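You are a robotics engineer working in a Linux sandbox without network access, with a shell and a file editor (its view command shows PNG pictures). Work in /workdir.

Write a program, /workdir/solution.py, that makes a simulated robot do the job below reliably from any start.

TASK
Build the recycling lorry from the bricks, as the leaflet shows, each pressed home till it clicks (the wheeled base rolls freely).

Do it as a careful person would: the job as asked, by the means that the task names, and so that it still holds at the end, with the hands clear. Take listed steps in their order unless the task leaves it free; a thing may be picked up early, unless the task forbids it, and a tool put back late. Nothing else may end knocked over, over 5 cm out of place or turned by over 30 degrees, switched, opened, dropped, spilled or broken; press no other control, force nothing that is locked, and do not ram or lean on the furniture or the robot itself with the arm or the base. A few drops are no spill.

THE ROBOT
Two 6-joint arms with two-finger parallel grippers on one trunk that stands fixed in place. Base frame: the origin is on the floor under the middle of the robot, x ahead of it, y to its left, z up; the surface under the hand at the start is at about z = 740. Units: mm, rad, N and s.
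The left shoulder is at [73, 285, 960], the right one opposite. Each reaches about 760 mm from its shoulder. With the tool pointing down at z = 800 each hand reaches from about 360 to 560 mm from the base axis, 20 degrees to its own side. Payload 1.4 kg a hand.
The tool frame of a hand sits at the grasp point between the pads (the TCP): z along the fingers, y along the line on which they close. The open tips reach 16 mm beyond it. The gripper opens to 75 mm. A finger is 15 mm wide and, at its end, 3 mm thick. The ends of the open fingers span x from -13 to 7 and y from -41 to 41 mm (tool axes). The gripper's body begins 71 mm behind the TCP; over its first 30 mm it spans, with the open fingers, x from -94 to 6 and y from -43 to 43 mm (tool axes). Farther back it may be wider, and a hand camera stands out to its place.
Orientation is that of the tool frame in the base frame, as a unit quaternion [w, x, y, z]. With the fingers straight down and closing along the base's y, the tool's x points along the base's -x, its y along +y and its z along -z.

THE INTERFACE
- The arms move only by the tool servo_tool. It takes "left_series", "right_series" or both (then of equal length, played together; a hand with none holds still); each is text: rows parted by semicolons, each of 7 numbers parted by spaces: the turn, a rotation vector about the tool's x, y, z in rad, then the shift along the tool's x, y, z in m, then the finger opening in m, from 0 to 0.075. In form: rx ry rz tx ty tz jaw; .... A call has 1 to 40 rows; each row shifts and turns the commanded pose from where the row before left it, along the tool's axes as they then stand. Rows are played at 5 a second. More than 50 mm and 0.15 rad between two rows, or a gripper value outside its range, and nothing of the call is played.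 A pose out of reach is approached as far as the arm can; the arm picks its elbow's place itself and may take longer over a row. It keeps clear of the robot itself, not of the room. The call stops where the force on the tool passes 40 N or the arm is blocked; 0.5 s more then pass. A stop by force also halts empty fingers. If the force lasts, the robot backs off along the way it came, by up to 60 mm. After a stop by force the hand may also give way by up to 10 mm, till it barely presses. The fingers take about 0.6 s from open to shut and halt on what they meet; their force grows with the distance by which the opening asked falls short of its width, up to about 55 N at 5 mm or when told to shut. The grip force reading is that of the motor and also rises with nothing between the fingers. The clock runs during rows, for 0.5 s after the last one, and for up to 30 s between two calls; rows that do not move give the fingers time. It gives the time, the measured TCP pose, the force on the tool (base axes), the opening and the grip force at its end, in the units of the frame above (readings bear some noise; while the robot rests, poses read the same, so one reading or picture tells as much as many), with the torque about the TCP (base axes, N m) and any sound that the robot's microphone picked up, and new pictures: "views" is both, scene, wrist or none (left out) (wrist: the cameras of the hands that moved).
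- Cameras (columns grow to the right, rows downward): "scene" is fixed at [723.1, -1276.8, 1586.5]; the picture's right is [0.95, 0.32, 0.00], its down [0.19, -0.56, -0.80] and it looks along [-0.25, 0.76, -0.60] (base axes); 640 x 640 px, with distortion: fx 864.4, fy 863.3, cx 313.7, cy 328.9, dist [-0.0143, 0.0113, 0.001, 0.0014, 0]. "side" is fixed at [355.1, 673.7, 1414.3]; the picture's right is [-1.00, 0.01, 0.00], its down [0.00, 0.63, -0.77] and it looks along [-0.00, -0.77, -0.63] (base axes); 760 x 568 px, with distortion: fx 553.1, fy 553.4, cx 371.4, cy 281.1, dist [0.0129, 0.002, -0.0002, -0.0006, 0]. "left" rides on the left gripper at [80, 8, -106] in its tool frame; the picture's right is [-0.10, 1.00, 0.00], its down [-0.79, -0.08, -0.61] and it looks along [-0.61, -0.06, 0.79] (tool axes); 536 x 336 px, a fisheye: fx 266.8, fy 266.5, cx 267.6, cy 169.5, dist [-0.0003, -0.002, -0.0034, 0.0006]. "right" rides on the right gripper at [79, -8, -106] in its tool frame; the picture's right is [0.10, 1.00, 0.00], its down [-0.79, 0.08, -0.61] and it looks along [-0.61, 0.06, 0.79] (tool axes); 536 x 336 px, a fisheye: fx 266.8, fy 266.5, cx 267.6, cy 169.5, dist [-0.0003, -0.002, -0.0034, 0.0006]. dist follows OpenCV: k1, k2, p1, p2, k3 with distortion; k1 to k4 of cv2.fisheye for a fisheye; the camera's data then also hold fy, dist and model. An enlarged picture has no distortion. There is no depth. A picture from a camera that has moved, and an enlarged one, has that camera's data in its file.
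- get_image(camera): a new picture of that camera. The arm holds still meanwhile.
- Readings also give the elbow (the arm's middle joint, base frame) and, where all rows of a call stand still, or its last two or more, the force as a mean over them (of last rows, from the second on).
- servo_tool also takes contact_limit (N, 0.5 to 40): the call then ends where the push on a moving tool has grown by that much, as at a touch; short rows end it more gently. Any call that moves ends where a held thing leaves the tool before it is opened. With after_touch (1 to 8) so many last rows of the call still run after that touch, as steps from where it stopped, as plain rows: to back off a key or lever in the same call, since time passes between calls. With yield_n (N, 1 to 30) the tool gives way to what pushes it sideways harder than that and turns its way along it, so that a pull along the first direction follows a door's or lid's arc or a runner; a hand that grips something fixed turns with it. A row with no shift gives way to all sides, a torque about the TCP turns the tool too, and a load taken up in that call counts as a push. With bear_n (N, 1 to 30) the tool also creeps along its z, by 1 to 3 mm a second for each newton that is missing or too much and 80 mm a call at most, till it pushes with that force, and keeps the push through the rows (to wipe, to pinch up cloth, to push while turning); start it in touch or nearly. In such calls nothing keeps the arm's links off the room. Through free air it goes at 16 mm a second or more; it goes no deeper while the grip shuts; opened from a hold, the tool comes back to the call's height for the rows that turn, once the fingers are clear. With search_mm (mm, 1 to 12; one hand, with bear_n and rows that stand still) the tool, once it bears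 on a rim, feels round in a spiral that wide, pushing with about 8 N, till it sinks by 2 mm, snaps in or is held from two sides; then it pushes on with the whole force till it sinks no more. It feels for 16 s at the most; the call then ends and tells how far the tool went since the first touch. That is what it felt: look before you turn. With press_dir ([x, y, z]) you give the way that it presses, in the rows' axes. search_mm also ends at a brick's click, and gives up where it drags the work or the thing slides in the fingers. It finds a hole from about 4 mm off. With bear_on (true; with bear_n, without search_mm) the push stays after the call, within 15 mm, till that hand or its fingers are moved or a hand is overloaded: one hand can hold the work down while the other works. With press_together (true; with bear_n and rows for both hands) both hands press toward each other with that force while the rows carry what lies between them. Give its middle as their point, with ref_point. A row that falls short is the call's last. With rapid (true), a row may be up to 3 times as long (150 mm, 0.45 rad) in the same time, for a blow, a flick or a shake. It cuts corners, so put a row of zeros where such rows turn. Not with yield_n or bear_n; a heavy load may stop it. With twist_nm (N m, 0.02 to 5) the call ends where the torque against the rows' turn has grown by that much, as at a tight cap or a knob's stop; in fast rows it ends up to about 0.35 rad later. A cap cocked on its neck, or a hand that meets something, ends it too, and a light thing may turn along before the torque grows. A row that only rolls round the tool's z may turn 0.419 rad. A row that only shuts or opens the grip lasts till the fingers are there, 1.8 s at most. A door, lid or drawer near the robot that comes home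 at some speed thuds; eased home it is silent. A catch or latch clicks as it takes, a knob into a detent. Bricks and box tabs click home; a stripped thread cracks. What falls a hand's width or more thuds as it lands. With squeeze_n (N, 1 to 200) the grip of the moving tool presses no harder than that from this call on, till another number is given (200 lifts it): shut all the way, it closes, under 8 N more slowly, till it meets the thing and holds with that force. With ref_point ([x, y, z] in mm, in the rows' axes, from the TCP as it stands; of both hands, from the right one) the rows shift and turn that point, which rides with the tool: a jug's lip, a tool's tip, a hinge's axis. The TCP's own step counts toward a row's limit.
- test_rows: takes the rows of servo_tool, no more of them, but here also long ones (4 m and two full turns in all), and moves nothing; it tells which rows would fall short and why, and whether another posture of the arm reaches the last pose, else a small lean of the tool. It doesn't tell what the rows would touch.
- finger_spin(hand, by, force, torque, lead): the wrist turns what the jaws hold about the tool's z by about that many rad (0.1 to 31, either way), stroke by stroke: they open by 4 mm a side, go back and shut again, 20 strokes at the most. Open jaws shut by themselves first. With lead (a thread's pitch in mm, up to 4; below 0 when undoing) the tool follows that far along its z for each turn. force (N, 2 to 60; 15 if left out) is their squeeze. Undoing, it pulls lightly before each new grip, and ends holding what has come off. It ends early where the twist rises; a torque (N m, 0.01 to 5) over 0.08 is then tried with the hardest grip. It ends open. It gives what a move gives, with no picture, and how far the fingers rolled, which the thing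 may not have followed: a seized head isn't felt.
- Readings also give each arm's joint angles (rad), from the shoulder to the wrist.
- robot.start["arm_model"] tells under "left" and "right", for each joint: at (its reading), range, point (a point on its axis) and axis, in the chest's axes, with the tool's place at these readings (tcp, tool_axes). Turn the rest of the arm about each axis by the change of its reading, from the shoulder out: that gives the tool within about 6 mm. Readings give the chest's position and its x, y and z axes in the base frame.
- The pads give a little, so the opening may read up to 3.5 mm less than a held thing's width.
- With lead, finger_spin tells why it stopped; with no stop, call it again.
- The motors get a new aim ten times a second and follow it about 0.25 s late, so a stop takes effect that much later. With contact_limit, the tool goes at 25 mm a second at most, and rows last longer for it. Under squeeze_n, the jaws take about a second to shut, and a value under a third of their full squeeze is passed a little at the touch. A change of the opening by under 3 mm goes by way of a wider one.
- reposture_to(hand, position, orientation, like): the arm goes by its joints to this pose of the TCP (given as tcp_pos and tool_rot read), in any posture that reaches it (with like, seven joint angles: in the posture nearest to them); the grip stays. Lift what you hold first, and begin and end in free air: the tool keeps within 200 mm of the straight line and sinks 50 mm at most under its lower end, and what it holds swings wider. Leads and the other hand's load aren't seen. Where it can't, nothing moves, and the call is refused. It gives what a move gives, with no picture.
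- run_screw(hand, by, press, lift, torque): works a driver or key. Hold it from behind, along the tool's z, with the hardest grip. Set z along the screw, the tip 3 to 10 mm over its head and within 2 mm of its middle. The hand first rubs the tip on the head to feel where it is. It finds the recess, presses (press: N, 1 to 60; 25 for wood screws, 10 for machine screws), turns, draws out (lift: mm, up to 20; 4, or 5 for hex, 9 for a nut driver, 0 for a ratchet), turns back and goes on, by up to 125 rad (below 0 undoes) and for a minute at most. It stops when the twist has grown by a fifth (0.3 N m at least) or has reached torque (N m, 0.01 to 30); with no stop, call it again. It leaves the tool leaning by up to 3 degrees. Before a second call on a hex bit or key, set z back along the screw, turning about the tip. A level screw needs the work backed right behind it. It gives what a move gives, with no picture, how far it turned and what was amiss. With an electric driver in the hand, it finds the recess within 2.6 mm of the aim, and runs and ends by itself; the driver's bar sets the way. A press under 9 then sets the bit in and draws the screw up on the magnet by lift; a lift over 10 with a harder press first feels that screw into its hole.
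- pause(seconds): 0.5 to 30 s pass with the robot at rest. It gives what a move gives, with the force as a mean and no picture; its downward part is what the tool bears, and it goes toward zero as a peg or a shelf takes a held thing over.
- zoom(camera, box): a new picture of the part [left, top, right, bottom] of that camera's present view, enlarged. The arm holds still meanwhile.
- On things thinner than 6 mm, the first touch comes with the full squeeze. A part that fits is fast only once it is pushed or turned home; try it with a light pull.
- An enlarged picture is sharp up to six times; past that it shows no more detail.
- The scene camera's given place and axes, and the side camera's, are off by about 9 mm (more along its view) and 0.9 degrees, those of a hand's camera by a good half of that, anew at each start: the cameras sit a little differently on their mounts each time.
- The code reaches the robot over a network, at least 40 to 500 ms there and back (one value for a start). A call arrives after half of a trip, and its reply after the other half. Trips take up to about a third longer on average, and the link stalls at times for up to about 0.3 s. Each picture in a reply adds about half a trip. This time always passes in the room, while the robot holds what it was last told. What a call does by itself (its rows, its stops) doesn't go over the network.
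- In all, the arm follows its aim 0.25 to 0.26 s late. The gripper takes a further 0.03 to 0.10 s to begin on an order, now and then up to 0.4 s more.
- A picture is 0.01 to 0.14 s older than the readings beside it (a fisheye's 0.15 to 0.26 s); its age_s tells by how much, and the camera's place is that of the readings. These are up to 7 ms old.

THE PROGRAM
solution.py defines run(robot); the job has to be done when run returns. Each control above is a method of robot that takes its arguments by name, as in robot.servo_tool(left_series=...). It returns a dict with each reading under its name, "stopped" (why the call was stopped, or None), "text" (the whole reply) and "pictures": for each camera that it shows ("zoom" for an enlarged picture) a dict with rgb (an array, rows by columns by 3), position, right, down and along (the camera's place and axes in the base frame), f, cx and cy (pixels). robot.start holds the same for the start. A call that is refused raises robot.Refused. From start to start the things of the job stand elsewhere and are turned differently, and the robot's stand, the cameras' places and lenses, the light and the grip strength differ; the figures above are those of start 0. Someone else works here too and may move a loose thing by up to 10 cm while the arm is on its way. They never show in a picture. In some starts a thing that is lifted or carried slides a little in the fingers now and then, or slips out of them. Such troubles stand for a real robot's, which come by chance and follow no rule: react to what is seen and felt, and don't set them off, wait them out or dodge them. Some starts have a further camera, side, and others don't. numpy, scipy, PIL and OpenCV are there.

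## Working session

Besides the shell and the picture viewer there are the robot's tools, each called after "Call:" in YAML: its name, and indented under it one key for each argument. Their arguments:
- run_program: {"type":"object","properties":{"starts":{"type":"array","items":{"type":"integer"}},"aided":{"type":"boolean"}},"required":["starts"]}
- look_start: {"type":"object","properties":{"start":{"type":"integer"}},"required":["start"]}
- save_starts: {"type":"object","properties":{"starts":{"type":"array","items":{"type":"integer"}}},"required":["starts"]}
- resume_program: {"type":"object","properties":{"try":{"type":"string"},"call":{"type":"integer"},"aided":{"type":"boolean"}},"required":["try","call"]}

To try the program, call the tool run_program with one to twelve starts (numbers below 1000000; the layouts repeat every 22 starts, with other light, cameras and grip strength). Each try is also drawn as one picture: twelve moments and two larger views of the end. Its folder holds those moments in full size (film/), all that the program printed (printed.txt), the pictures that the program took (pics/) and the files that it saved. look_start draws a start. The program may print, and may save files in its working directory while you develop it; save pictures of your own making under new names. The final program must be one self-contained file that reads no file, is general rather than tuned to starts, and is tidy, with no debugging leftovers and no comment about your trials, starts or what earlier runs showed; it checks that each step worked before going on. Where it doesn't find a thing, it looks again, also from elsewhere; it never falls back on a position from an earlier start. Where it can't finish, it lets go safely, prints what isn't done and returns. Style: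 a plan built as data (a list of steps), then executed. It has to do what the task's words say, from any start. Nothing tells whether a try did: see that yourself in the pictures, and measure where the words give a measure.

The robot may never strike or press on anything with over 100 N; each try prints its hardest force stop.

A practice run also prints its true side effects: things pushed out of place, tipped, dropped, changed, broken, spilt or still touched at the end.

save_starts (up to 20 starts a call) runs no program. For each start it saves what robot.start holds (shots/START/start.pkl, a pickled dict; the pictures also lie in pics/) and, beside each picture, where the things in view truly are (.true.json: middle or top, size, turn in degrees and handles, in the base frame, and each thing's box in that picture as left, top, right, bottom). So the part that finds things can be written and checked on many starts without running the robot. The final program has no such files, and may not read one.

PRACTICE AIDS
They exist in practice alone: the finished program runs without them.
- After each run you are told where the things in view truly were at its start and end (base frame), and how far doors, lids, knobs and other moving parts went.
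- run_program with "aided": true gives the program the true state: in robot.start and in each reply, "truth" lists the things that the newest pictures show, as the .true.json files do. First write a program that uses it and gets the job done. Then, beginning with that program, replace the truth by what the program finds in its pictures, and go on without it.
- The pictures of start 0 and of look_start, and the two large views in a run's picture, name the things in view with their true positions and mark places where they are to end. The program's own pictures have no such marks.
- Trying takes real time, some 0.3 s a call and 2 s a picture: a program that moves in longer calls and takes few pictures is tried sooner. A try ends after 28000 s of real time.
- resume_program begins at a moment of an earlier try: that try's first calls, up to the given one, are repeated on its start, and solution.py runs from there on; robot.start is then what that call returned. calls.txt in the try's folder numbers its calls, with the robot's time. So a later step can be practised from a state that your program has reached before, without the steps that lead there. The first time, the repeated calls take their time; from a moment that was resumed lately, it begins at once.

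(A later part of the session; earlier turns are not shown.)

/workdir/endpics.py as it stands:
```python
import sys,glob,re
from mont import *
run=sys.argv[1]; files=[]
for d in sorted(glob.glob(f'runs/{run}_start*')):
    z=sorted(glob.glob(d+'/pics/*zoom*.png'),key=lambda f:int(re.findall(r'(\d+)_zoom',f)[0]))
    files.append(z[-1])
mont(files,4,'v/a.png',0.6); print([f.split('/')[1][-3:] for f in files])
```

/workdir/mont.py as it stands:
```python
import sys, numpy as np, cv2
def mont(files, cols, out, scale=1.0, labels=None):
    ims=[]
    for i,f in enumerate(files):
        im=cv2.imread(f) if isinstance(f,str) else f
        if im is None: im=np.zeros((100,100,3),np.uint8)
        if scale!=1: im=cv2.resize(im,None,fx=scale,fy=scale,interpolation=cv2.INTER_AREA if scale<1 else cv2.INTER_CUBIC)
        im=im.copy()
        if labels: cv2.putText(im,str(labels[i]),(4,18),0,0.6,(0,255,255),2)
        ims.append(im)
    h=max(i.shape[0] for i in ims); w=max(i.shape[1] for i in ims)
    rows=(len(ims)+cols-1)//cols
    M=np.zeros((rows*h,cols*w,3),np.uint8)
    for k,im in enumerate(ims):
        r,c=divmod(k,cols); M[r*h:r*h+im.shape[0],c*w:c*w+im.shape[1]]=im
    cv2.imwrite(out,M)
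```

Call:
run_program:
  starts: [216,212,199,201,203,204,205,206,209,215,217,218]

```text
start 216: the program ran to its end; ended at 1851 s after 910 calls; force stops 2, the hardest at 40 N; side effects: none; picture: runs/035_start216/film.png
truly, at the start (base frame, mm): dark grey wheeled base middle [585.0, -240.0, 767.0], turned -110.0 degrees; blue two-by-three brick middle [384.0, 346.0, 752.0], turned -19.0 degrees; yellow two-by-three brick middle [547.0, -71.0, 761.0], turned 32.0 degrees; red two-by-three brick middle [386.0, -165.0, 761.0], turned -2.0 degrees; green two-by-three brick middle [372.0, 52.0, 761.0], turned -125.0 degrees; black two-by-three brick middle [441.0, 12.0, 761.0], turned -81.0 degrees; white two-by-three brick middle [476.0, -86.0, 761.0], turned 99.0 degrees; blue two-by-three brick middle [607.0, 57.0, 761.0], turned -35.0 degrees; yellow two-by-three brick middle [350.0, 126.0, 760.0], turned -37.0 degrees; red two-by-three brick middle [370.0, -86.0, 761.0], turned -7.0 degrees; green two-by-three brick middle [509.0, 260.0, 761.0], turned -135.0 degrees; orange two-by-three sloped brick middle [346.0, -572.0, 752.0], turned -155.0 degrees; light blue two-by-three brick middle [580.0, 225.0, 761.0], turned -47.0 degrees; grey two-by-three building tile middle [507.0, -389.0, 752.0], turned -76.0 degrees; grey two-by-three building tile middle [452.0, -329.0, 752.0], turned 173.0 degrees; grey two-by-three building tile middle [323.0, -202.0, 748.0], turned 105.0 degrees
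truly, at the end (base frame, mm): dark grey wheeled base middle [485.0, -201.0, 767.0], turned 114.0 degrees; blue two-by-three brick middle [465.0, -157.0, 812.0], turned -156.0 degrees; yellow two-by-three brick middle [478.0, -187.0, 793.0], turned 24.0 degrees; red two-by-three brick middle [491.0, -216.0, 793.0], turned -156.0 degrees; green two-by-three brick middle [504.0, -245.0, 793.0], turned 24.0 degrees; black two-by-three brick middle [452.0, -128.0, 793.0], turned -156.0 degrees; white two-by-three brick middle [517.0, -275.0, 793.0], turned 24.0 degrees; blue two-by-three brick middle [465.0, -157.0, 793.0], turned -156.0 degrees; yellow two-by-three brick middle [478.0, -187.0, 812.0], turned -156.0 degrees; red two-by-three brick middle [491.0, -216.0, 812.0], turned -156.0 degrees; green two-by-three brick middle [504.0, -245.0, 812.0], turned 24.0 degrees; orange two-by-three sloped brick middle [452.0, -128.0, 812.0], turned 114.0 degrees; light blue two-by-three brick middle [517.0, -275.0, 812.0], turned 24.0 degrees; grey two-by-three building tile middle [504.0, -245.0, 823.0], turned -156.0 degrees; grey two-by-three building tile middle [478.0, -187.0, 823.0], turned 24.0 degrees; grey two-by-three building tile middle [491.0, -216.0, 823.0], turned -156.0 degrees
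Done: survey
Done: berth_base
Done: fit green brick
Done: fit red brick
Done: fit yellow brick
Done: fit blue brick
Done: fit white brick
Done: fit black brick
Done: fit green brick
Done: fit red brick
Done: fit yellow brick
Done: fit blue brick
Done: fit light blue brick
Done: fit orange slope
Done: fit grey tile
Setback: the lorry is not where it was.
Done: fit grey tile
Done: fit grey tile
Done: fit grey tile
Done: fit white plate
Done: fit orange bar
Done: inspect
The lorry is built.

start 212: the program ran to its end; ended at 1915 s after 979 calls; force stops 2, the hardest at 40 N; side effects: none; picture: runs/035_start212/film.png
truly, at the start (base frame, mm): dark grey wheeled base middle [435.0, -122.0, 767.0], turned -89.0 degrees; blue two-by-three brick middle [351.0, 150.0, 761.0], turned 127.0 degrees; yellow two-by-three brick middle [443.0, -329.0, 761.0], turned 22.0 degrees; red two-by-three brick middle [247.0, -97.0, 760.0], turned -50.0 degrees; green two-by-three brick middle [383.0, 280.0, 761.0], turned -168.0 degrees; black two-by-three brick middle [220.0, 289.0, 756.0], turned -109.0 degrees; white two-by-three brick middle [526.0, -26.0, 761.0], turned 12.0 degrees; blue two-by-three brick middle [513.0, 225.0, 761.0], turned -177.0 degrees; yellow two-by-three brick middle [488.0, 90.0, 761.0], turned -43.0 degrees; red two-by-three brick middle [269.0, 83.0, 761.0], turned -139.0 degrees; green two-by-three brick middle [220.0, 174.0, 757.0], turned -61.0 degrees; orange two-by-three sloped brick middle [291.0, -537.0, 752.0], turned -99.0 degrees; light blue two-by-three brick middle [285.0, 227.0, 761.0], turned -83.0 degrees; grey two-by-three building tile middle [360.0, -519.0, 743.0], turned -178.0 degrees; grey two-by-three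 building tile middle [243.0, -411.0, 751.0], turned -94.0 degrees; grey two-by-three building tile middle [250.0, -228.0, 752.0], turned -9.0 degrees
truly, at the end (base frame, mm): dark grey wheeled base middle [395.0, -179.0, 767.0], turned -76.0 degrees; blue two-by-three brick middle [407.0, -226.0, 793.0], turned -166.0 degrees; yellow two-by-three brick middle [399.0, -195.0, 793.0], turned -166.0 degrees; red two-by-three brick middle [391.0, -164.0, 793.0], turned 14.0 degrees; green two-by-three brick middle [384.0, -133.0, 812.0], turned -166.0 degrees; black two-by-three brick middle [414.0, -257.0, 793.0], turned 14.0 degrees; white two-by-three brick middle [376.0, -102.0, 793.0], turned 14.0 degrees; blue two-by-three brick middle [406.0, -226.0, 812.0], turned 14.0 degrees; yellow two-by-three brick middle [399.0, -195.0, 812.0], turned 14.0 degrees; red two-by-three brick middle [391.0, -164.0, 812.0], turned -166.0 degrees; green two-by-three brick middle [384.0, -133.0, 793.0], turned 14.0 degrees; orange two-by-three sloped brick middle [414.0, -257.0, 812.0], turned -76.0 degrees; light blue two-by-three brick middle [376.0, -102.0, 812.0], turned -166.0 degrees; grey two-by-three building tile middle [406.0, -226.0, 823.0], turned 14.0 degrees; grey two-by-three building tile middle [399.0, -195.0, 823.0], turned 14.0 degrees; grey two-by-three building tile middle [384.0, -133.0, 823.0], turned 14.0 degrees
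Done: survey
Done: berth_base
Done: fit green brick
Done: fit red brick
Done: fit yellow brick
Setback: the blue brick is not where it was.
Done: fit blue brick
Done: fit white brick
Done: fit black brick
Done: fit green brick
Done: fit red brick
Done: fit yellow brick
Done: fit blue brick
Done: fit light blue brick
Done: fit orange slope
Done: fit grey tile
Done: fit grey tile
Done: fit grey tile
Setback: the fingers did not close on the part.
Done: fit grey tile
Setback: the fingers did not get down beside the part.
Setback: the fingers did not get down beside the part.
Setback: the fingers did not get down beside the part.
Setback: the fingers did not get down beside the part.
Setback: the fingers did not get down beside the part.
Done: fit white plate
Done: fit orange bar
Done: inspect
The lorry is built.

start 199: the program ran to its end; ended at 1886 s after 891 calls; force stops 3, the hardest at 40 N; side effects: none; picture: runs/035_start199/film.png
truly, at the start (base frame, mm): dark grey wheeled base middle [389.0, -266.0, 763.0], turned -100.0 degrees; blue two-by-three brick middle [590.0, 25.0, 761.0], turned 77.0 degrees; yellow two-by-three brick middle [631.0, -379.0, 761.0], turned -52.0 degrees; red two-by-three brick middle [598.0, -479.0, 761.0], turned -99.0 degrees; green two-by-three brick middle [615.0, 136.0, 761.0], turned 8.0 degrees; black two-by-three brick middle [495.0, 253.0, 752.0], turned 101.0 degrees; white two-by-three brick middle [671.0, -41.0, 761.0], turned -126.0 degrees; blue two-by-three brick middle [377.0, 263.0, 752.0], turned -157.0 degrees; yellow two-by-three brick middle [492.0, 95.0, 761.0], turned -12.0 degrees; red two-by-three brick middle [544.0, -154.0, 761.0], turned 137.0 degrees; green two-by-three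 brick middle [375.0, -80.0, 758.0], turned -20.0 degrees; orange two-by-three sloped brick middle [465.0, -613.0, 757.0], turned 24.0 degrees; light blue two-by-three brick middle [522.0, 170.0, 761.0], turned -144.0 degrees; grey two-by-three building tile middle [404.0, -585.0, 752.0], turned 2.0 degrees; grey two-by-three building tile middle [603.0, -609.0, 749.0], turned -38.0 degrees; grey two-by-three building tile middle [449.0, -535.0, 752.0], turned 4.0 degrees
truly, at the end (base frame, mm): dark grey wheeled base middle [470.0, -240.0, 767.0], turned -84.0 degrees; blue two-by-three brick middle [475.0, -287.0, 793.0], turned 6.0 degrees; yellow two-by-three brick middle [472.0, -256.0, 793.0], turned 6.0 degrees; red two-by-three brick middle [468.0, -224.0, 812.0], turned 6.0 degrees; green two-by-three brick middle [465.0, -192.0, 812.0], turned 6.0 degrees; black two-by-three brick middle [479.0, -319.0, 793.0], turned -174.0 degrees; white two-by-three brick middle [461.0, -160.0, 793.0], turned 6.0 degrees; blue two-by-three brick middle [475.0, -288.0, 812.0], turned 6.0 degrees; yellow two-by-three brick middle [472.0, -256.0, 812.0], turned 6.0 degrees; red two-by-three brick middle [468.0, -224.0, 793.0], turned -174.0 degrees; green two-by-three brick middle [465.0, -192.0, 793.0], turned 6.0 degrees; orange two-by-three sloped brick middle [479.0, -319.0, 812.0], turned -84.0 degrees; light blue two-by-three brick middle [461.0, -160.0, 812.0], turned -174.0 degrees; grey two-by-three building tile middle [472.0, -256.0, 823.0], turned -174.0 degrees; grey two-by-three building tile middle [475.0, -288.0, 823.0], turned 6.0 degrees; grey two-by-three building tile middle [468.0, -224.0, 823.0], turned -174.0 degrees
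Done: survey
Done: berth_base
Done: fit green brick
Setback: the red brick is not where it was.
Done: fit red brick
Done: fit yellow brick
Done: fit blue brick
Done: fit white brick
Done: fit black brick
Done: fit green brick
Done: fit red brick
Done: fit yellow brick
Done: fit blue brick
Done: fit light blue brick
Done: fit orange slope
Done: fit grey tile
Done: fit grey tile
Done: fit grey tile
Done: fit grey tile
Done: fit white plate
Done: fit orange bar
Done: inspect
The lorry is built.

start 201: the program ran to its end; ended at 1862 s after 832 calls; force stops 2, the hardest at 40 N; side effects: none; picture: runs/035_start201/film.png
truly, at the start (base frame, mm): dark grey wheeled base middle [545.0, -173.0, 767.0], turned 1.0 degrees; blue two-by-three brick middle [406.0, 72.0, 760.0], turned 112.0 degrees; yellow two-by-three brick middle [590.0, -570.0, 761.0], turned 104.0 degrees; red two-by-three brick middle [511.0, -36.0, 761.0], turned 83.0 degrees; green two-by-three brick middle [581.0, 56.0, 761.0], turned -168.0 degrees; black two-by-three brick middle [642.0, 117.0, 761.0], turned 100.0 degrees; white two-by-three brick middle [663.0, -4.0, 761.0], turned 3.0 degrees; blue two-by-three brick middle [546.0, 252.0, 752.0], turned -56.0 degrees; yellow two-by-three brick middle [392.0, 223.0, 752.0], turned 174.0 degrees; red two-by-three brick middle [499.0, 98.0, 761.0], turned 162.0 degrees; green two-by-three brick middle [439.0, -261.0, 761.0], turned -22.0 degrees; orange two-by-three sloped brick middle [554.0, -429.0, 761.0], turned 48.0 degrees; light blue two-by-three brick middle [404.0, -146.0, 760.0], turned -119.0 degrees; grey two-by-three building tile middle [486.0, -533.0, 752.0], turned -134.0 degrees; grey two-by-three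 building tile middle [641.0, -440.0, 752.0], turned -5.0 degrees; grey two-by-three building tile middle [628.0, -365.0, 752.0], turned -111.0 degrees
truly, at the end (base frame, mm): dark grey wheeled base middle [499.0, -163.0, 767.0], turned 106.0 degrees; blue two-by-three brick middle [512.0, -210.0, 793.0], turned -164.0 degrees; yellow two-by-three brick middle [504.0, -179.0, 793.0], turned -164.0 degrees; red two-by-three brick middle [495.0, -148.0, 793.0], turned -164.0 degrees; green two-by-three brick middle [486.0, -117.0, 812.0], turned -164.0 degrees; black two-by-three brick middle [521.0, -240.0, 793.0], turned -164.0 degrees; white two-by-three brick middle [477.0, -86.0, 793.0], turned -164.0 degrees; blue two-by-three brick middle [512.0, -210.0, 812.0], turned 16.0 degrees; yellow two-by-three brick middle [504.0, -179.0, 812.0], turned -164.0 degrees; red two-by-three brick middle [495.0, -148.0, 812.0], turned -164.0 degrees; green two-by-three brick middle [486.0, -117.0, 793.0], turned 16.0 degrees; orange two-by-three sloped brick middle [521.0, -240.0, 812.0], turned -74.0 degrees; light blue two-by-three brick middle [477.0, -87.0, 812.0], turned -164.0 degrees; grey two-by-three building tile middle [513.0, -210.0, 823.0], turned 16.0 degrees; grey two-by-three building tile middle [495.0, -148.0, 823.0], turned 16.0 degrees; grey two-by-three building tile middle [486.0, -117.0, 823.0], turned -164.0 degrees
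Done: survey
Done: berth_base
Done: fit green brick
Done: fit red brick
Done: fit yellow brick
Done: fit blue brick
Done: fit white brick
Done: fit black brick
Done: fit green brick
Done: fit red brick
Done: fit yellow brick
Done: fit blue brick
Done: fit light blue brick
Done: fit orange slope
Done: fit grey tile
Done: fit grey tile
Setback: the grip has to be planned anew.
Done: fit grey tile
Done: fit grey tile
Done: fit white plate
Done: fit orange bar
Done: inspect
The lorry is built.

start 203: the program ran to its end; ended at 1527 s after 799 calls; force stops 2, the hardest at 40 N; side effects: none; picture: runs/035_start203/film.png
truly, at the start (base frame, mm): dark grey wheeled base middle [500.0, -259.0, 767.0], turned 101.0 degrees; blue two-by-three brick middle [478.0, -100.0, 761.0], turned -110.0 degrees; yellow two-by-three brick middle [327.0, 96.0, 761.0], turned -61.0 degrees; red two-by-three brick middle [269.0, -189.0, 757.0], turned 163.0 degrees; green two-by-three brick middle [451.0, 342.0, 752.0], turned -163.0 degrees; black two-by-three brick middle [314.0, -95.0, 761.0], turned 159.0 degrees; white two-by-three brick middle [260.0, 92.0, 752.0], turned -85.0 degrees; blue two-by-three brick middle [570.0, 119.0, 761.0], turned -51.0 degrees; yellow two-by-three brick middle [549.0, -47.0, 761.0], turned 13.0 degrees; red two-by-three brick middle [556.0, 198.0, 761.0], turned -123.0 degrees; green two-by-three brick middle [378.0, -35.0, 761.0], turned 88.0 degrees; orange two-by-three sloped brick middle [384.0, 23.0, 761.0], turned -77.0 degrees; light blue two-by-three brick middle [333.0, 363.0, 752.0], turned 130.0 degrees; grey two-by-three building tile middle [267.0, -344.0, 743.0], turned 95.0 degrees; grey two-by-three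 building tile middle [388.0, -509.0, 749.0], turned -85.0 degrees; grey two-by-three building tile middle [278.0, -251.0, 750.0], turned 168.0 degrees
truly, at the end (base frame, mm): dark grey wheeled base middle [422.0, -250.0, 767.0], turned 97.0 degrees; blue two-by-three brick middle [428.0, -297.0, 793.0], turned 7.0 degrees; yellow two-by-three brick middle [424.0, -265.0, 812.0], turned 7.0 degrees; red two-by-three brick middle [420.0, -234.0, 793.0], turned -173.0 degrees; green two-by-three brick middle [416.0, -202.0, 812.0], turned -173.0 degrees; black two-by-three brick middle [432.0, -329.0, 793.0], turned -173.0 degrees; white two-by-three brick middle [412.0, -170.0, 793.0], turned -173.0 degrees; blue two-by-three brick middle [428.0, -297.0, 812.0], turned 7.0 degrees; yellow two-by-three brick middle [424.0, -266.0, 793.0], turned 7.0 degrees; red two-by-three brick middle [420.0, -234.0, 812.0], turned -173.0 degrees; green two-by-three brick middle [416.0, -202.0, 793.0], turned -173.0 degrees; orange two-by-three sloped brick middle [432.0, -329.0, 812.0], turned -83.0 degrees; light blue two-by-three brick middle [412.0, -170.0, 812.0], turned 7.0 degrees; grey two-by-three building tile middle [424.0, -265.0, 823.0], turned -173.0 degrees; grey two-by-three building tile middle [428.0, -297.0, 823.0], turned 7.0 degrees; grey two-by-three building tile middle [416.0, -202.0, 823.0], turned -173.0 degrees
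Done: survey
Done: berth_base
Setback: the green brick is not where it was.
Done: fit green brick
Done: fit red brick
Done: fit yellow brick
Done: fit blue brick
Done: fit white brick
Done: fit black brick
Done: fit green brick
Done: fit red brick
Done: fit yellow brick
Done: fit blue brick
Done: fit light blue brick
Done: fit orange slope
Done: fit grey tile
Done: fit grey tile
Done: fit grey tile
Done: fit grey tile
Done: fit white plate
Done: fit orange bar
Done: inspect
The lorry is built.

start 204: the program ran to its end; ended at 1697 s after 817 calls; force stops 3, the hardest at 40 N; side effects: none; picture: runs/035_start204/film.png
truly, at the start (base frame, mm): dark grey wheeled base middle [559.0, -264.0, 767.0], turned 95.0 degrees; blue two-by-three brick middle [366.0, -287.0, 761.0], turned -42.0 degrees; yellow two-by-three brick middle [313.0, -400.0, 755.0], turned -105.0 degrees; red two-by-three brick middle [532.0, -582.0, 761.0], turned -177.0 degrees; green two-by-three brick middle [319.0, -65.0, 757.0], turned 147.0 degrees; black two-by-three brick middle [536.0, 190.0, 761.0], turned -79.0 degrees; white two-by-three brick middle [603.0, -99.0, 761.0], turned 91.0 degrees; blue two-by-three brick middle [489.0, 257.0, 752.0], turned -176.0 degrees; yellow two-by-three brick middle [339.0, -210.0, 760.0], turned 159.0 degrees; red two-by-three brick middle [455.0, -238.0, 761.0], turned -174.0 degrees; green two-by-three brick middle [581.0, -32.0, 761.0], turned -42.0 degrees; orange two-by-three sloped brick middle [463.0, -480.0, 761.0], turned 32.0 degrees; light blue two-by-three brick middle [406.0, 135.0, 761.0], turned -154.0 degrees; grey two-by-three building tile middle [438.0, -684.0, 743.0], turned -88.0 degrees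; grey two-by-three building tile middle [541.0, -448.0, 752.0], turned 169.0 degrees; grey two-by-three building tile middle [543.0, -525.0, 752.0], turned -24.0 degrees
truly, at the end (base frame, mm): dark grey wheeled base middle [431.0, -246.0, 767.0], turned 98.0 degrees; blue two-by-three brick middle [438.0, -294.0, 793.0], turned 8.0 degrees; yellow two-by-three brick middle [434.0, -262.0, 812.0], turned 8.0 degrees; red two-by-three brick middle [429.0, -230.0, 812.0], turned 8.0 degrees; green two-by-three brick middle [425.0, -198.0, 793.0], turned -172.0 degrees; black two-by-three brick middle [442.0, -325.0, 793.0], turned 8.0 degrees; white two-by-three brick middle [420.0, -167.0, 793.0], turned -172.0 degrees; blue two-by-three brick middle [438.0, -294.0, 812.0], turned -172.0 degrees; yellow two-by-three brick middle [434.0, -262.0, 793.0], turned -172.0 degrees; red two-by-three brick middle [429.0, -230.0, 793.0], turned -172.0 degrees; green two-by-three brick middle [425.0, -198.0, 812.0], turned 8.0 degrees; orange two-by-three sloped brick middle [442.0, -325.0, 812.0], turned -82.0 degrees; light blue two-by-three brick middle [420.0, -167.0, 812.0], turned 8.0 degrees; grey two-by-three building tile middle [438.0, -294.0, 823.0], turned 8.0 degrees; grey two-by-three building tile middle [425.0, -198.0, 823.0], turned -172.0 degrees; grey two-by-three building tile middle [434.0, -262.0, 823.0], turned 8.0 degrees
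Done: survey
Done: berth_base
Done: fit green brick
Setback: the red brick is not where it was.
Done: fit red brick
Done: fit yellow brick
Done: fit blue brick
Done: fit white brick
Done: fit black brick
Done: fit green brick
Done: fit red brick
Done: fit yellow brick
Done: fit blue brick
Done: fit light blue brick
Done: fit orange slope
Done: fit grey tile
Done: fit grey tile
Done: fit grey tile
Done: fit grey tile
Done: fit white plate
Done: fit orange bar
Done: inspect
The lorry is built.

start 205: the program ran to its end; ended at 1987 s after 942 calls; force stops 0; side effects: none; picture: runs/035_start205/film.png
truly, at the start (base frame, mm): dark grey wheeled base middle [563.0, -118.0, 767.0], turned -165.0 degrees; blue two-by-three brick middle [443.0, 223.0, 761.0], turned -102.0 degrees; yellow two-by-three brick middle [414.0, -138.0, 761.0], turned 120.0 degrees; red two-by-three brick middle [551.0, -233.0, 761.0], turned 37.0 degrees; green two-by-three brick middle [423.0, -44.0, 761.0], turned -6.0 degrees; black two-by-three brick middle [658.0, 252.0, 761.0], turned -58.0 degrees; white two-by-three brick middle [418.0, 380.0, 752.0], turned -34.0 degrees; blue two-by-three brick middle [646.0, 183.0, 761.0], turned -42.0 degrees; yellow two-by-three brick middle [645.0, 106.0, 761.0], turned -41.0 degrees; red two-by-three brick middle [560.0, 160.0, 761.0], turned -109.0 degrees; green two-by-three brick middle [365.0, -207.0, 756.0], turned 5.0 degrees; orange two-by-three sloped brick middle [564.0, -308.0, 761.0], turned 15.0 degrees; light blue two-by-three brick middle [368.0, 189.0, 757.0], turned -27.0 degrees; grey two-by-three building tile middle [626.0, -392.0, 752.0], turned 112.0 degrees; grey two-by-three building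 tile middle [387.0, -430.0, 751.0], turned 172.0 degrees; grey two-by-three building tile middle [390.0, -501.0, 751.0], turned 32.0 degrees
truly, at the end (base frame, mm): dark grey wheeled base middle [468.0, -160.0, 767.0], turned -83.0 degrees; blue two-by-three brick middle [474.0, -208.0, 793.0], turned 7.0 degrees; yellow two-by-three brick middle [470.0, -176.0, 793.0], turned -173.0 degrees; red two-by-three brick middle [466.0, -144.0, 793.0], turned -173.0 degrees; green two-by-three brick middle [462.0, -113.0, 812.0], turned 7.0 degrees; black two-by-three brick middle [478.0, -240.0, 793.0], turned 7.0 degrees; white two-by-three brick middle [459.0, -81.0, 793.0], turned 7.0 degrees; blue two-by-three brick middle [474.0, -208.0, 812.0], turned 7.0 degrees; yellow two-by-three brick middle [470.0, -176.0, 812.0], turned 7.0 degrees; red two-by-three brick middle [466.0, -144.0, 812.0], turned 7.0 degrees; green two-by-three brick middle [462.0, -113.0, 793.0], turned 7.0 degrees; orange two-by-three sloped brick middle [478.0, -240.0, 812.0], turned -83.0 degrees; light blue two-by-three brick middle [459.0, -81.0, 812.0], turned 7.0 degrees; grey two-by-three building tile middle [462.0, -112.0, 823.0], turned -173.0 degrees; grey two-by-three building tile middle [466.0, -144.0, 823.0], turned 7.0 degrees; grey two-by-three building tile middle [470.0, -176.0, 823.0], turned -173.0 degrees
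Done: survey
Done: berth_base
Done: fit green brick
Done: fit red brick
Done: fit yellow brick
Done: fit blue brick
Done: fit white brick
Done: fit black brick
Done: fit green brick
Done: fit red brick
Done: fit yellow brick
Done: fit blue brick
Done: fit light blue brick
Done: fit orange slope
Done: fit grey tile
Done: fit grey tile
Done: fit grey tile
Done: fit grey tile
Done: fit white plate
Done: fit orange bar
Done: inspect
The lorry is built.

start 206: the program ran to its end; ended at 1534 s after 805 calls; force stops 2, the hardest at 40 N; side effects: none; picture: runs/035_start206/film.png
truly, at the start (base frame, mm): dark grey wheeled base middle [535.0, -172.0, 767.0], turned -89.0 degrees; blue two-by-three brick middle [599.0, 178.0, 761.0], turned -99.0 degrees; yellow two-by-three brick middle [459.0, -565.0, 757.0], turned -150.0 degrees; red two-by-three brick middle [557.0, -344.0, 761.0], turned 38.0 degrees; green two-by-three brick middle [382.0, 269.0, 756.0], turned -171.0 degrees; black two-by-three brick middle [427.0, 130.0, 761.0], turned -122.0 degrees; white two-by-three brick middle [331.0, -97.0, 759.0], turned 148.0 degrees; blue two-by-three brick middle [431.0, 32.0, 761.0], turned 5.0 degrees; yellow two-by-three brick middle [379.0, 339.0, 752.0], turned -75.0 degrees; red two-by-three brick middle [601.0, 27.0, 761.0], turned -97.0 degrees; green two-by-three brick middle [325.0, 68.0, 757.0], turned 113.0 degrees; orange two-by-three sloped brick middle [556.0, -488.0, 761.0], turned -77.0 degrees; light blue two-by-three brick middle [624.0, 109.0, 761.0], turned -40.0 degrees; grey two-by-three building tile middle [386.0, -209.0, 752.0], turned 148.0 degrees; grey two-by-three building tile middle [320.0, -329.0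, 748.0], turned 65.0 degrees; grey two-by-three building tile middle [368.0, -525.0, 752.0], turned -56.0 degrees
truly, at the end (base frame, mm): dark grey wheeled base middle [481.0, -217.0, 767.0], turned -82.0 degrees; blue two-by-three brick middle [488.0, -265.0, 812.0], turned 8.0 degrees; yellow two-by-three brick middle [484.0, -233.0, 793.0], turned 8.0 degrees; red two-by-three brick middle [479.0, -202.0, 793.0], turned -172.0 degrees; green two-by-three brick middle [475.0, -170.0, 812.0], turned -172.0 degrees; black two-by-three brick middle [493.0, -297.0, 793.0], turned 8.0 degrees; white two-by-three brick middle [470.0, -138.0, 793.0], turned 8.0 degrees; blue two-by-three brick middle [488.0, -265.0, 793.0], turned 8.0 degrees; yellow two-by-three brick middle [484.0, -233.0, 812.0], turned 8.0 degrees; red two-by-three brick middle [479.0, -202.0, 812.0], turned 8.0 degrees; green two-by-three brick middle [475.0, -170.0, 793.0], turned -172.0 degrees; orange two-by-three sloped brick middle [493.0, -297.0, 812.0], turned -82.0 degrees; light blue two-by-three brick middle [470.0, -138.0, 812.0], turned -172.0 degrees; grey two-by-three building tile middle [475.0, -170.0, 823.0], turned -172.0 degrees; grey two-by-three building tile middle [479.0, -201.0, 823.0], turned 8.0 degrees; grey two-by-three building tile middle [484.0, -233.0, 823.0], turned 8.0 degrees
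Done: survey
Done: berth_base
Done: fit green brick
Done: fit red brick
Done: fit yellow brick
Done: fit blue brick
Done: fit white brick
Done: fit black brick
Done: fit green brick
Done: fit red brick
Done: fit yellow brick
Done: fit blue brick
Done: fit light blue brick
Done: fit orange slope
Done: fit grey tile
Done: fit grey tile
Done: fit grey tile
Done: fit grey tile
Done: fit white plate
Done: fit orange bar
Done: inspect
The lorry is built.

start 209: the program ran to its end; ended at 1846 s after 880 calls; force stops 4, the hardest at 40 N; side effects: none; picture: runs/035_start209/film.png
truly, at the start (base frame, mm): dark grey wheeled base middle [501.0, -162.0, 767.0], turned 94.0 degrees; blue two-by-three brick middle [220.0, 17.0, 757.0], turned -137.0 degrees; yellow two-by-three brick middle [501.0, -28.0, 761.0], turned 167.0 degrees; red two-by-three brick middle [225.0, -452.0, 757.0], turned 109.0 degrees; green two-by-three brick middle [407.0, 199.0, 761.0], turned -88.0 degrees; black two-by-three brick middle [227.0, -78.0, 758.0], turned -136.0 degrees; white two-by-three brick middle [432.0, 285.0, 752.0], turned 143.0 degrees; blue two-by-three brick middle [358.0, -40.0, 761.0], turned -74.0 degrees; yellow two-by-three brick middle [309.0, 323.0, 752.0], turned 125.0 degrees; red two-by-three brick middle [386.0, 108.0, 761.0], turned 78.0 degrees; green two-by-three brick middle [470.0, 171.0, 761.0], turned -147.0 degrees; orange two-by-three sloped brick middle [471.0, -290.0, 761.0], turned -89.0 degrees; light blue two-by-three brick middle [252.0, 113.0, 760.0], turned 93.0 degrees; grey two-by-three building tile middle [352.0, -193.0, 752.0], turned 49.0 degrees; grey two-by-three building tile middle [328.0, -436.0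, 752.0], turned 76.0 degrees; grey two-by-three building tile middle [242.0, -519.0, 751.0], turned -166.0 degrees
truly, at the end (base frame, mm): dark grey wheeled base middle [410.0, -397.0, 767.0], turned 74.0 degrees; blue two-by-three brick middle [396.0, -443.0, 812.0], turned 164.0 degrees; yellow two-by-three brick middle [405.0, -412.0, 793.0], turned 164.0 degrees; red two-by-three brick middle [415.0, -381.0, 793.0], turned 164.0 degrees; green two-by-three brick middle [424.0, -351.0, 812.0], turned -17.0 degrees; black two-by-three brick middle [387.0, -473.0, 793.0], turned 164.0 degrees; white two-by-three brick middle [433.0, -320.0, 793.0], turned 163.0 degrees; blue two-by-three brick middle [396.0, -443.0, 793.0], turned -16.0 degrees; yellow two-by-three brick middle [405.0, -412.0, 812.0], turned 163.0 degrees; red two-by-three brick middle [415.0, -381.0, 812.0], turned 164.0 degrees; green two-by-three brick middle [424.0, -351.0, 793.0], turned 164.0 degrees; orange two-by-three sloped brick middle [387.0, -473.0, 812.0], turned -106.0 degrees; light blue two-by-three brick middle [433.0, -320.0, 812.0], turned -16.0 degrees; grey two-by-three building tile middle [424.0, -351.0, 823.0], turned -17.0 degrees; grey two-by-three building tile middle [405.0, -412.0, 823.0], turned -17.0 degrees; grey two-by-three building tile middle [415.0, -381.0, 823.0], turned -16.0 degrees
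Done: survey
Done: berth_base
Setback: the green brick is not where it was.
Done: fit green brick
Done: fit red brick
Done: fit yellow brick
Done: fit blue brick
Done: fit white brick
Done: fit black brick
Done: fit green brick
Done: fit red brick
Setback: stopped in row 8 (left hand): the force on the tool passed its limit at 40 N (the readings are from after the stop).
Setback: the yellow brick is not where it was.
Done: fit yellow brick
Done: fit blue brick
Done: fit light blue brick
Done: fit orange slope
Done: fit grey tile
Done: fit grey tile
Done: fit grey tile
Done: fit grey tile
Done: fit white plate
Done: fit orange bar
Done: inspect
The lorry is built.

start 215: the program ran to its end; ended at 1746 s after 823 calls; force stops 0; side effects: none; picture: runs/035_start215/film.png
truly, at the start (base frame, mm): dark grey wheeled base middle [492.0, -295.0, 767.0], turned -105.0 degrees; blue two-by-three brick middle [544.0, -146.0, 761.0], turned 118.0 degrees; yellow two-by-three brick middle [521.0, -516.0, 761.0], turned -71.0 degrees; red two-by-three brick middle [345.0, -680.0, 752.0], turned 11.0 degrees; green two-by-three brick middle [271.0, -144.0, 757.0], turned 29.0 degrees; black two-by-three brick middle [316.0, 54.0, 761.0], turned -62.0 degrees; white two-by-three brick middle [557.0, 45.0, 761.0], turned 97.0 degrees; blue two-by-three brick middle [385.0, 139.0, 761.0], turned -91.0 degrees; yellow two-by-three brick middle [515.0, 162.0, 761.0], turned -66.0 degrees; red two-by-three brick middle [571.0, -81.0, 761.0], turned 175.0 degrees; green two-by-three brick middle [374.0, 255.0, 752.0], turned -58.0 degrees; orange two-by-three sloped brick middle [359.0, -124.0, 761.0], turned 47.0 degrees; light blue two-by-three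 brick middle [284.0, 247.0, 752.0], turned 152.0 degrees; grey two-by-three building tile middle [283.0, -545.0, 751.0], turned 140.0 degrees; grey two-by-three building tile middle [350.0, -303.0, 752.0], turned 47.0 degrees; grey two-by-three building tile middle [279.0, -282.0, 750.0], turned -37.0 degrees
truly, at the end (base frame, mm): dark grey wheeled base middle [446.0, -343.0, 767.0], turned -98.0 degrees; blue two-by-three brick middle [439.0, -390.0, 793.0], turned 172.0 degrees; yellow two-by-three brick middle [444.0, -359.0, 793.0], turned -8.0 degrees; red two-by-three brick middle [449.0, -327.0, 812.0], turned 172.0 degrees; green two-by-three brick middle [453.0, -295.0, 793.0], turned -8.0 degrees; black two-by-three brick middle [435.0, -422.0, 793.0], turned -8.0 degrees; white two-by-three brick middle [458.0, -264.0, 793.0], turned -8.0 degrees; blue two-by-three brick middle [439.0, -390.0, 812.0], turned -8.0 degrees; yellow two-by-three brick middle [444.0, -359.0, 812.0], turned 171.0 degrees; red two-by-three brick middle [449.0, -327.0, 793.0], turned 172.0 degrees; green two-by-three brick middle [453.0, -295.0, 812.0], turned -8.0 degrees; orange two-by-three sloped brick middle [435.0, -422.0, 812.0], turned -98.0 degrees; light blue two-by-three brick middle [458.0, -264.0, 812.0], turned -8.0 degrees; grey two-by-three building tile middle [439.0, -390.0, 823.0], turned 172.0 degrees; grey two-by-three building tile middle [453.0, -295.0, 823.0], turned -8.0 degrees; grey two-by-three building tile middle [444.0, -359.0, 823.0], turned -9.0 degrees
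Done: survey
Done: berth_base
Done: fit green brick
Setback: the grip has to be planned anew.
Done: fit red brick
Done: fit yellow brick
Setback: the blue brick is not where it was.
Done: fit blue brick
Done: fit white brick
Done: fit black brick
Done: fit green brick
Done: fit red brick
Done: fit yellow brick
Done: fit blue brick
Done: fit light blue brick
Done: fit orange slope
Done: fit grey tile
Done: fit grey tile
Done: fit grey tile
Setback: the grey tile is not in the hand as it should be.
Done: fit grey tile
Done: fit white plate
Done: fit orange bar
Done: inspect
The lorry is built.

start 217: the program ran to its end; ended at 1467 s after 752 calls; force stops 3, the hardest at 40 N; side effects: none; picture: runs/035_start217/film.png
truly, at the start (base frame, mm): dark grey wheeled base middle [480.0, -194.0, 767.0], turned 95.0 degrees; blue two-by-three brick middle [440.0, 265.0, 756.0], turned -176.0 degrees; yellow two-by-three brick middle [330.0, -183.0, 761.0], turned 27.0 degrees; red two-by-three brick middle [550.0, -338.0, 761.0], turned 67.0 degrees; green two-by-three brick middle [382.0, 58.0, 761.0], turned 123.0 degrees; black two-by-three brick middle [317.0, 276.0, 752.0], turned -87.0 degrees; white two-by-three brick middle [331.0, 135.0, 761.0], turned 122.0 degrees; blue two-by-three brick middle [569.0, -66.0, 761.0], turned 18.0 degrees; yellow two-by-three brick middle [316.0, 203.0, 761.0], turned -5.0 degrees; red two-by-three brick middle [314.0, 37.0, 761.0], turned -29.0 degrees; green two-by-three brick middle [547.0, 74.0, 761.0], turned 126.0 degrees; orange two-by-three sloped brick middle [471.0, -439.0, 761.0], turned -39.0 degrees; light blue two-by-three brick middle [268.0, -87.0, 757.0], turned 156.0 degrees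; grey two-by-three building tile middle [286.0, -417.0, 751.0], turned 137.0 degrees; grey two-by-three building tile middle [378.0, -467.0, 752.0], turned -7.0 degrees; grey two-by-three building tile middle [287.0, -490.0, 751.0], turned -104.0 degrees
truly, at the end (base frame, mm): dark grey wheeled base middle [436.0, -235.0, 767.0], turned 107.0 degrees; blue two-by-three brick middle [450.0, -281.0, 812.0], turned 16.0 degrees; yellow two-by-three brick middle [441.0, -250.0, 793.0], turned 17.0 degrees; red two-by-three brick middle [431.0, -219.0, 793.0], turned -164.0 degrees; green two-by-three brick middle [422.0, -189.0, 793.0], turned -163.0 degrees; black two-by-three brick middle [459.0, -311.0, 793.0], turned -163.0 degrees; white two-by-three brick middle [413.0, -158.0, 793.0], turned 17.0 degrees; blue two-by-three brick middle [450.0, -281.0, 793.0], turned -164.0 degrees; yellow two-by-three brick middle [441.0, -250.0, 812.0], turned 17.0 degrees; red two-by-three brick middle [431.0, -219.0, 812.0], turned 17.0 degrees; green two-by-three brick middle [422.0, -189.0, 812.0], turned -164.0 degrees; orange two-by-three sloped brick middle [459.0, -311.0, 812.0], turned -73.0 degrees; light blue two-by-three brick middle [413.0, -158.0, 812.0], turned 17.0 degrees; grey two-by-three building tile middle [431.0, -219.0, 823.0], turned -163.0 degrees; grey two-by-three building tile middle [441.0, -250.0, 823.0], turned -163.0 degrees; grey two-by-three building tile middle [450.0, -281.0, 823.0], turned 16.0 degrees
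Done: survey
Done: berth_base
Done: fit green brick
Done: fit red brick
Done: fit yellow brick
Done: fit blue brick
Done: fit white brick
Done: fit black brick
Done: fit green brick
Done: fit red brick
Done: fit yellow brick
Done: fit blue brick
Done: fit light blue brick
Done: fit orange slope
Setback: the grip has to be planned anew.
Done: fit grey tile
Done: fit grey tile
Done: fit grey tile
Done: fit grey tile
Setback: the white plate is not in the hand as it should be.
Done: fit white plate
Done: fit orange bar
Done: inspect
The lorry is built.

start 218: the program ran to its end; ended at 1788 s after 857 calls; force stops 1, the hardest at 40 N; side effects: none; picture: runs/035_start218/film.png
truly, at the start (base frame, mm): dark grey wheeled base middle [503.0, -127.0, 767.0], turned 73.0 degrees; blue two-by-three brick middle [455.0, 138.0, 761.0], turned 85.0 degrees; yellow two-by-three brick middle [372.0, -197.0, 761.0], turned 82.0 degrees; red two-by-three brick middle [579.0, -398.0, 761.0], turned -86.0 degrees; green two-by-three brick middle [471.0, 219.0, 761.0], turned -125.0 degrees; black two-by-three brick middle [368.0, 72.0, 761.0], turned 128.0 degrees; white two-by-three brick middle [609.0, 372.0, 752.0], turned -17.0 degrees; blue two-by-three brick middle [621.0, 89.0, 761.0], turned -110.0 degrees; yellow two-by-three brick middle [321.0, 336.0, 752.0], turned -106.0 degrees; red two-by-three brick middle [308.0, -40.0, 752.0], turned -67.0 degrees; green two-by-three brick middle [308.0, 209.0, 752.0], turned 92.0 degrees; orange two-by-three sloped brick middle [464.0, -332.0, 761.0], turned -53.0 degrees; light blue two-by-three brick middle [389.0, 321.0, 756.0], turned 75.0 degrees; grey two-by-three building tile middle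 [567.0, -315.0, 752.0], turned 62.0 degrees; grey two-by-three building tile middle [513.0, -442.0, 752.0], turned 86.0 degrees; grey two-by-three building tile middle [393.0, -123.0, 752.0], turned 75.0 degrees
truly, at the end (base frame, mm): dark grey wheeled base middle [478.0, -186.0, 767.0], turned 98.0 degrees; blue two-by-three brick middle [484.0, -234.0, 812.0], turned -172.0 degrees; yellow two-by-three brick middle [480.0, -202.0, 793.0], turned -172.0 degrees; red two-by-three brick middle [476.0, -170.0, 793.0], turned 8.0 degrees; green two-by-three brick middle [471.0, -139.0, 793.0], turned -172.0 degrees; black two-by-three brick middle [488.0, -265.0, 793.0], turned -172.0 degrees; white two-by-three brick middle [467.0, -107.0, 793.0], turned -173.0 degrees; blue two-by-three brick middle [484.0, -234.0, 793.0], turned -172.0 degrees; yellow two-by-three brick middle [480.0, -202.0, 812.0], turned -172.0 degrees; red two-by-three brick middle [476.0, -170.0, 812.0], turned 7.0 degrees; green two-by-three brick middle [471.0, -139.0, 812.0], turned -172.0 degrees; orange two-by-three sloped brick middle [488.0, -265.0, 812.0], turned -82.0 degrees; light blue two-by-three brick middle [467.0, -107.0, 812.0], turned -173.0 degrees; grey two-by-three building tile middle [471.0, -139.0, 823.0], turned 8.0 degrees; grey two-by-three building tile middle [480.0, -202.0, 823.0], turned -173.0 degrees; grey two-by-three building tile middle [484.0, -234.0, 823.0], turned -173.0 degrees
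Done: survey
Done: berth_base
Done: fit green brick
Done: fit red brick
Done: fit yellow brick
Done: fit blue brick
Done: fit white brick
Done: fit black brick
Done: fit green brick
Done: fit red brick
Done: fit yellow brick
Done: fit blue brick
Done: fit light blue brick
Done: fit orange slope
Done: fit grey tile
Done: fit grey tile
Done: fit grey tile
Done: fit grey tile
Done: fit white plate
Done: fit orange bar
Done: inspect
The lorry is built.
```

```bash
cd /workdir && python3 endpics.py 035 && cmp solution.py final_v9.py && cmp solution.py runs/035_start218/solution.py && grep -nE "DBG|open\(['\"]|pickle|imread|truth|start [0-9]|run [0-9]" solution.py; grep -il "thud\|pop" runs/035_start*/printed.txt; python3 -c "
from mont import *
import glob
fs=[sorted(glob.glob(d+'/film/*.png'))[-1] for d in sorted(glob.glob('runs/035_start*'))]
mont(fs,4,'v/b.png',0.5)
"
```

```text
['199', '201', '203', '204', '205', '206', '209', '212', '215', '216', '217', '218']
```

View /workdir/v/a.png

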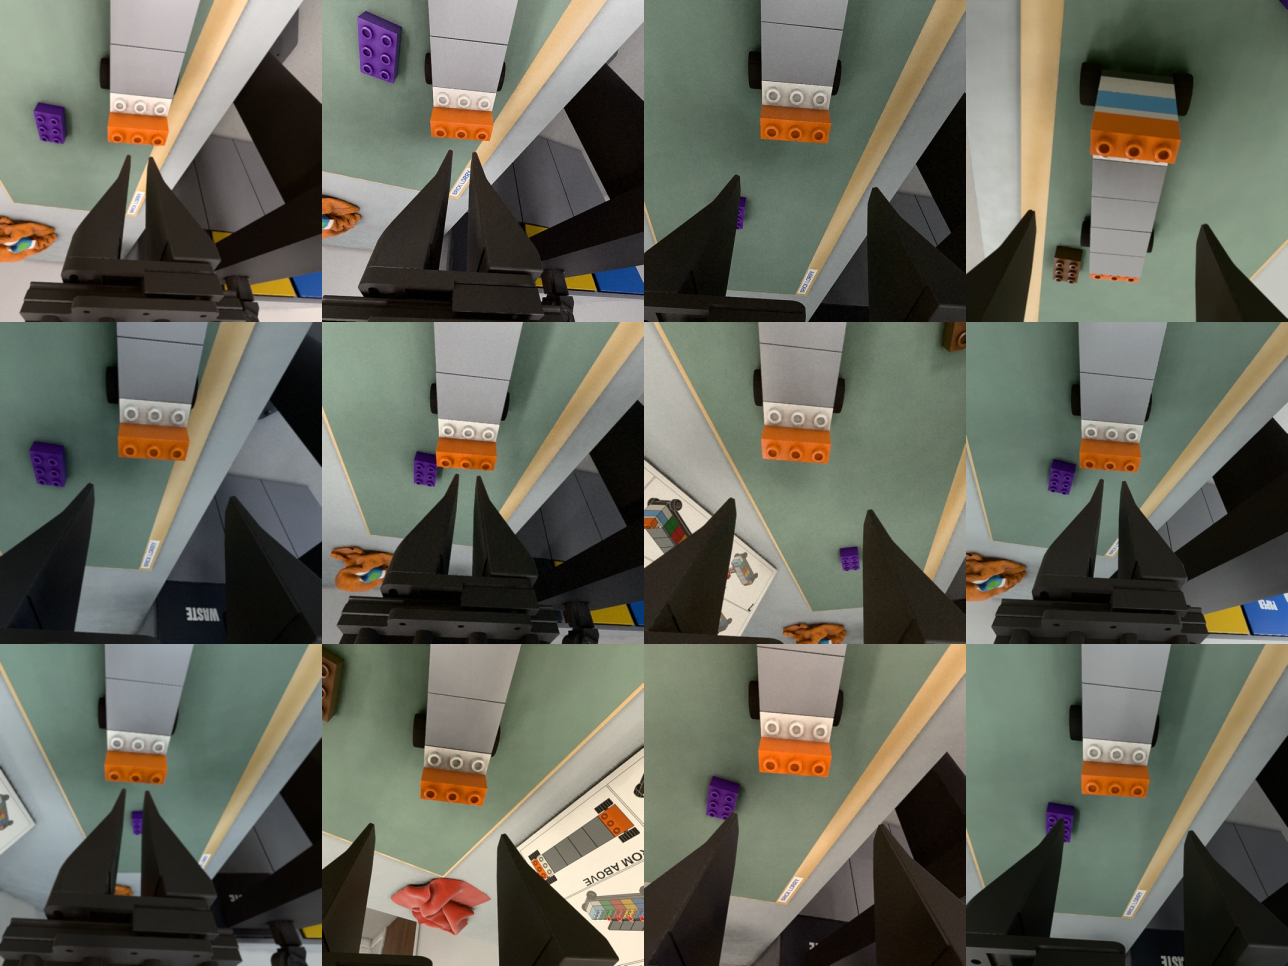

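View /workdir/v/b.png

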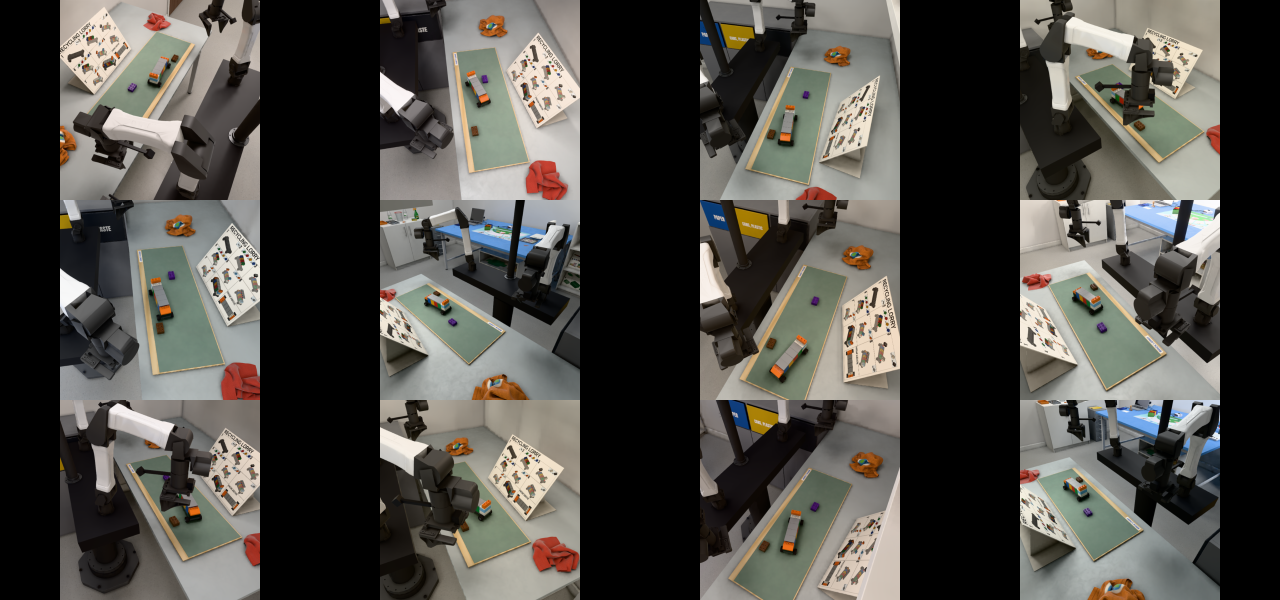

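```bash
cd /workdir && ls runs/035_start215/film runs/035_start204/film; tail -6 runs/035_start215/calls.txt; grep -n "def park" -A16 src/j_survey.py; grep -n "PARK\|def rest_pose" src/*.py; for s in 199 204 215 216; do ls runs/035_start$s/pics | sort -n | tail -2; done
```

```text
runs/035_start204/film:
00_0s.png
01_48s.png
02_95s.png
03_149s.png
04_235s.png
05_376s.png
06_595s.png
07_739s.png
08_921s.png
09_1147s.png
10_1416s.png
11_1697s.png

runs/035_start215/film:
00_0s.png
01_48s.png
02_92s.png
03_148s.png
04_232s.png
05_370s.png
06_610s.png
07_755s.png
08_935s.png
09_1164s.png
10_1442s.png
11_1746s.png
818 1736.5 s servo_tool
819 1736.7 s zoom
820 1738.4 s servo_tool
821 1739.4 s servo_tool
822 1740.7 s servo_tool
823 1746.1 s servo_tool
18:    def park(self, arm):
19-        goal = hand_pose([290, 330, 965], 0.2) if arm.side == 'left' else hand_pose([240, -480, 965], -0.7)
20-        arm.play(way(self.world, arm, goal))
21-
22-    def engage(self, arm):
23-        """Gives the room over the table to this arm."""
24-        if self.working is not arm:
25-            for other in self.world.arms:
26-                if other is not arm:
27-                    self.park(other)
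28-            self.working = arm
29-
30-    def prepare(self, arm):
31-        """Finds how the camera sits on the hand, and lists the poses to look from."""
32-        self.engage(arm)
33-        views = []
34-        for x, y in ((310, 290), (400, 220), (320, 130), (410, 310), (380, 150), (350, 330)):
956_zoom.json
956_zoom.png
880_zoom.json
880_zoom.png
887_zoom.json
887_zoom.png
974_zoom.json
974_zoom.png
```

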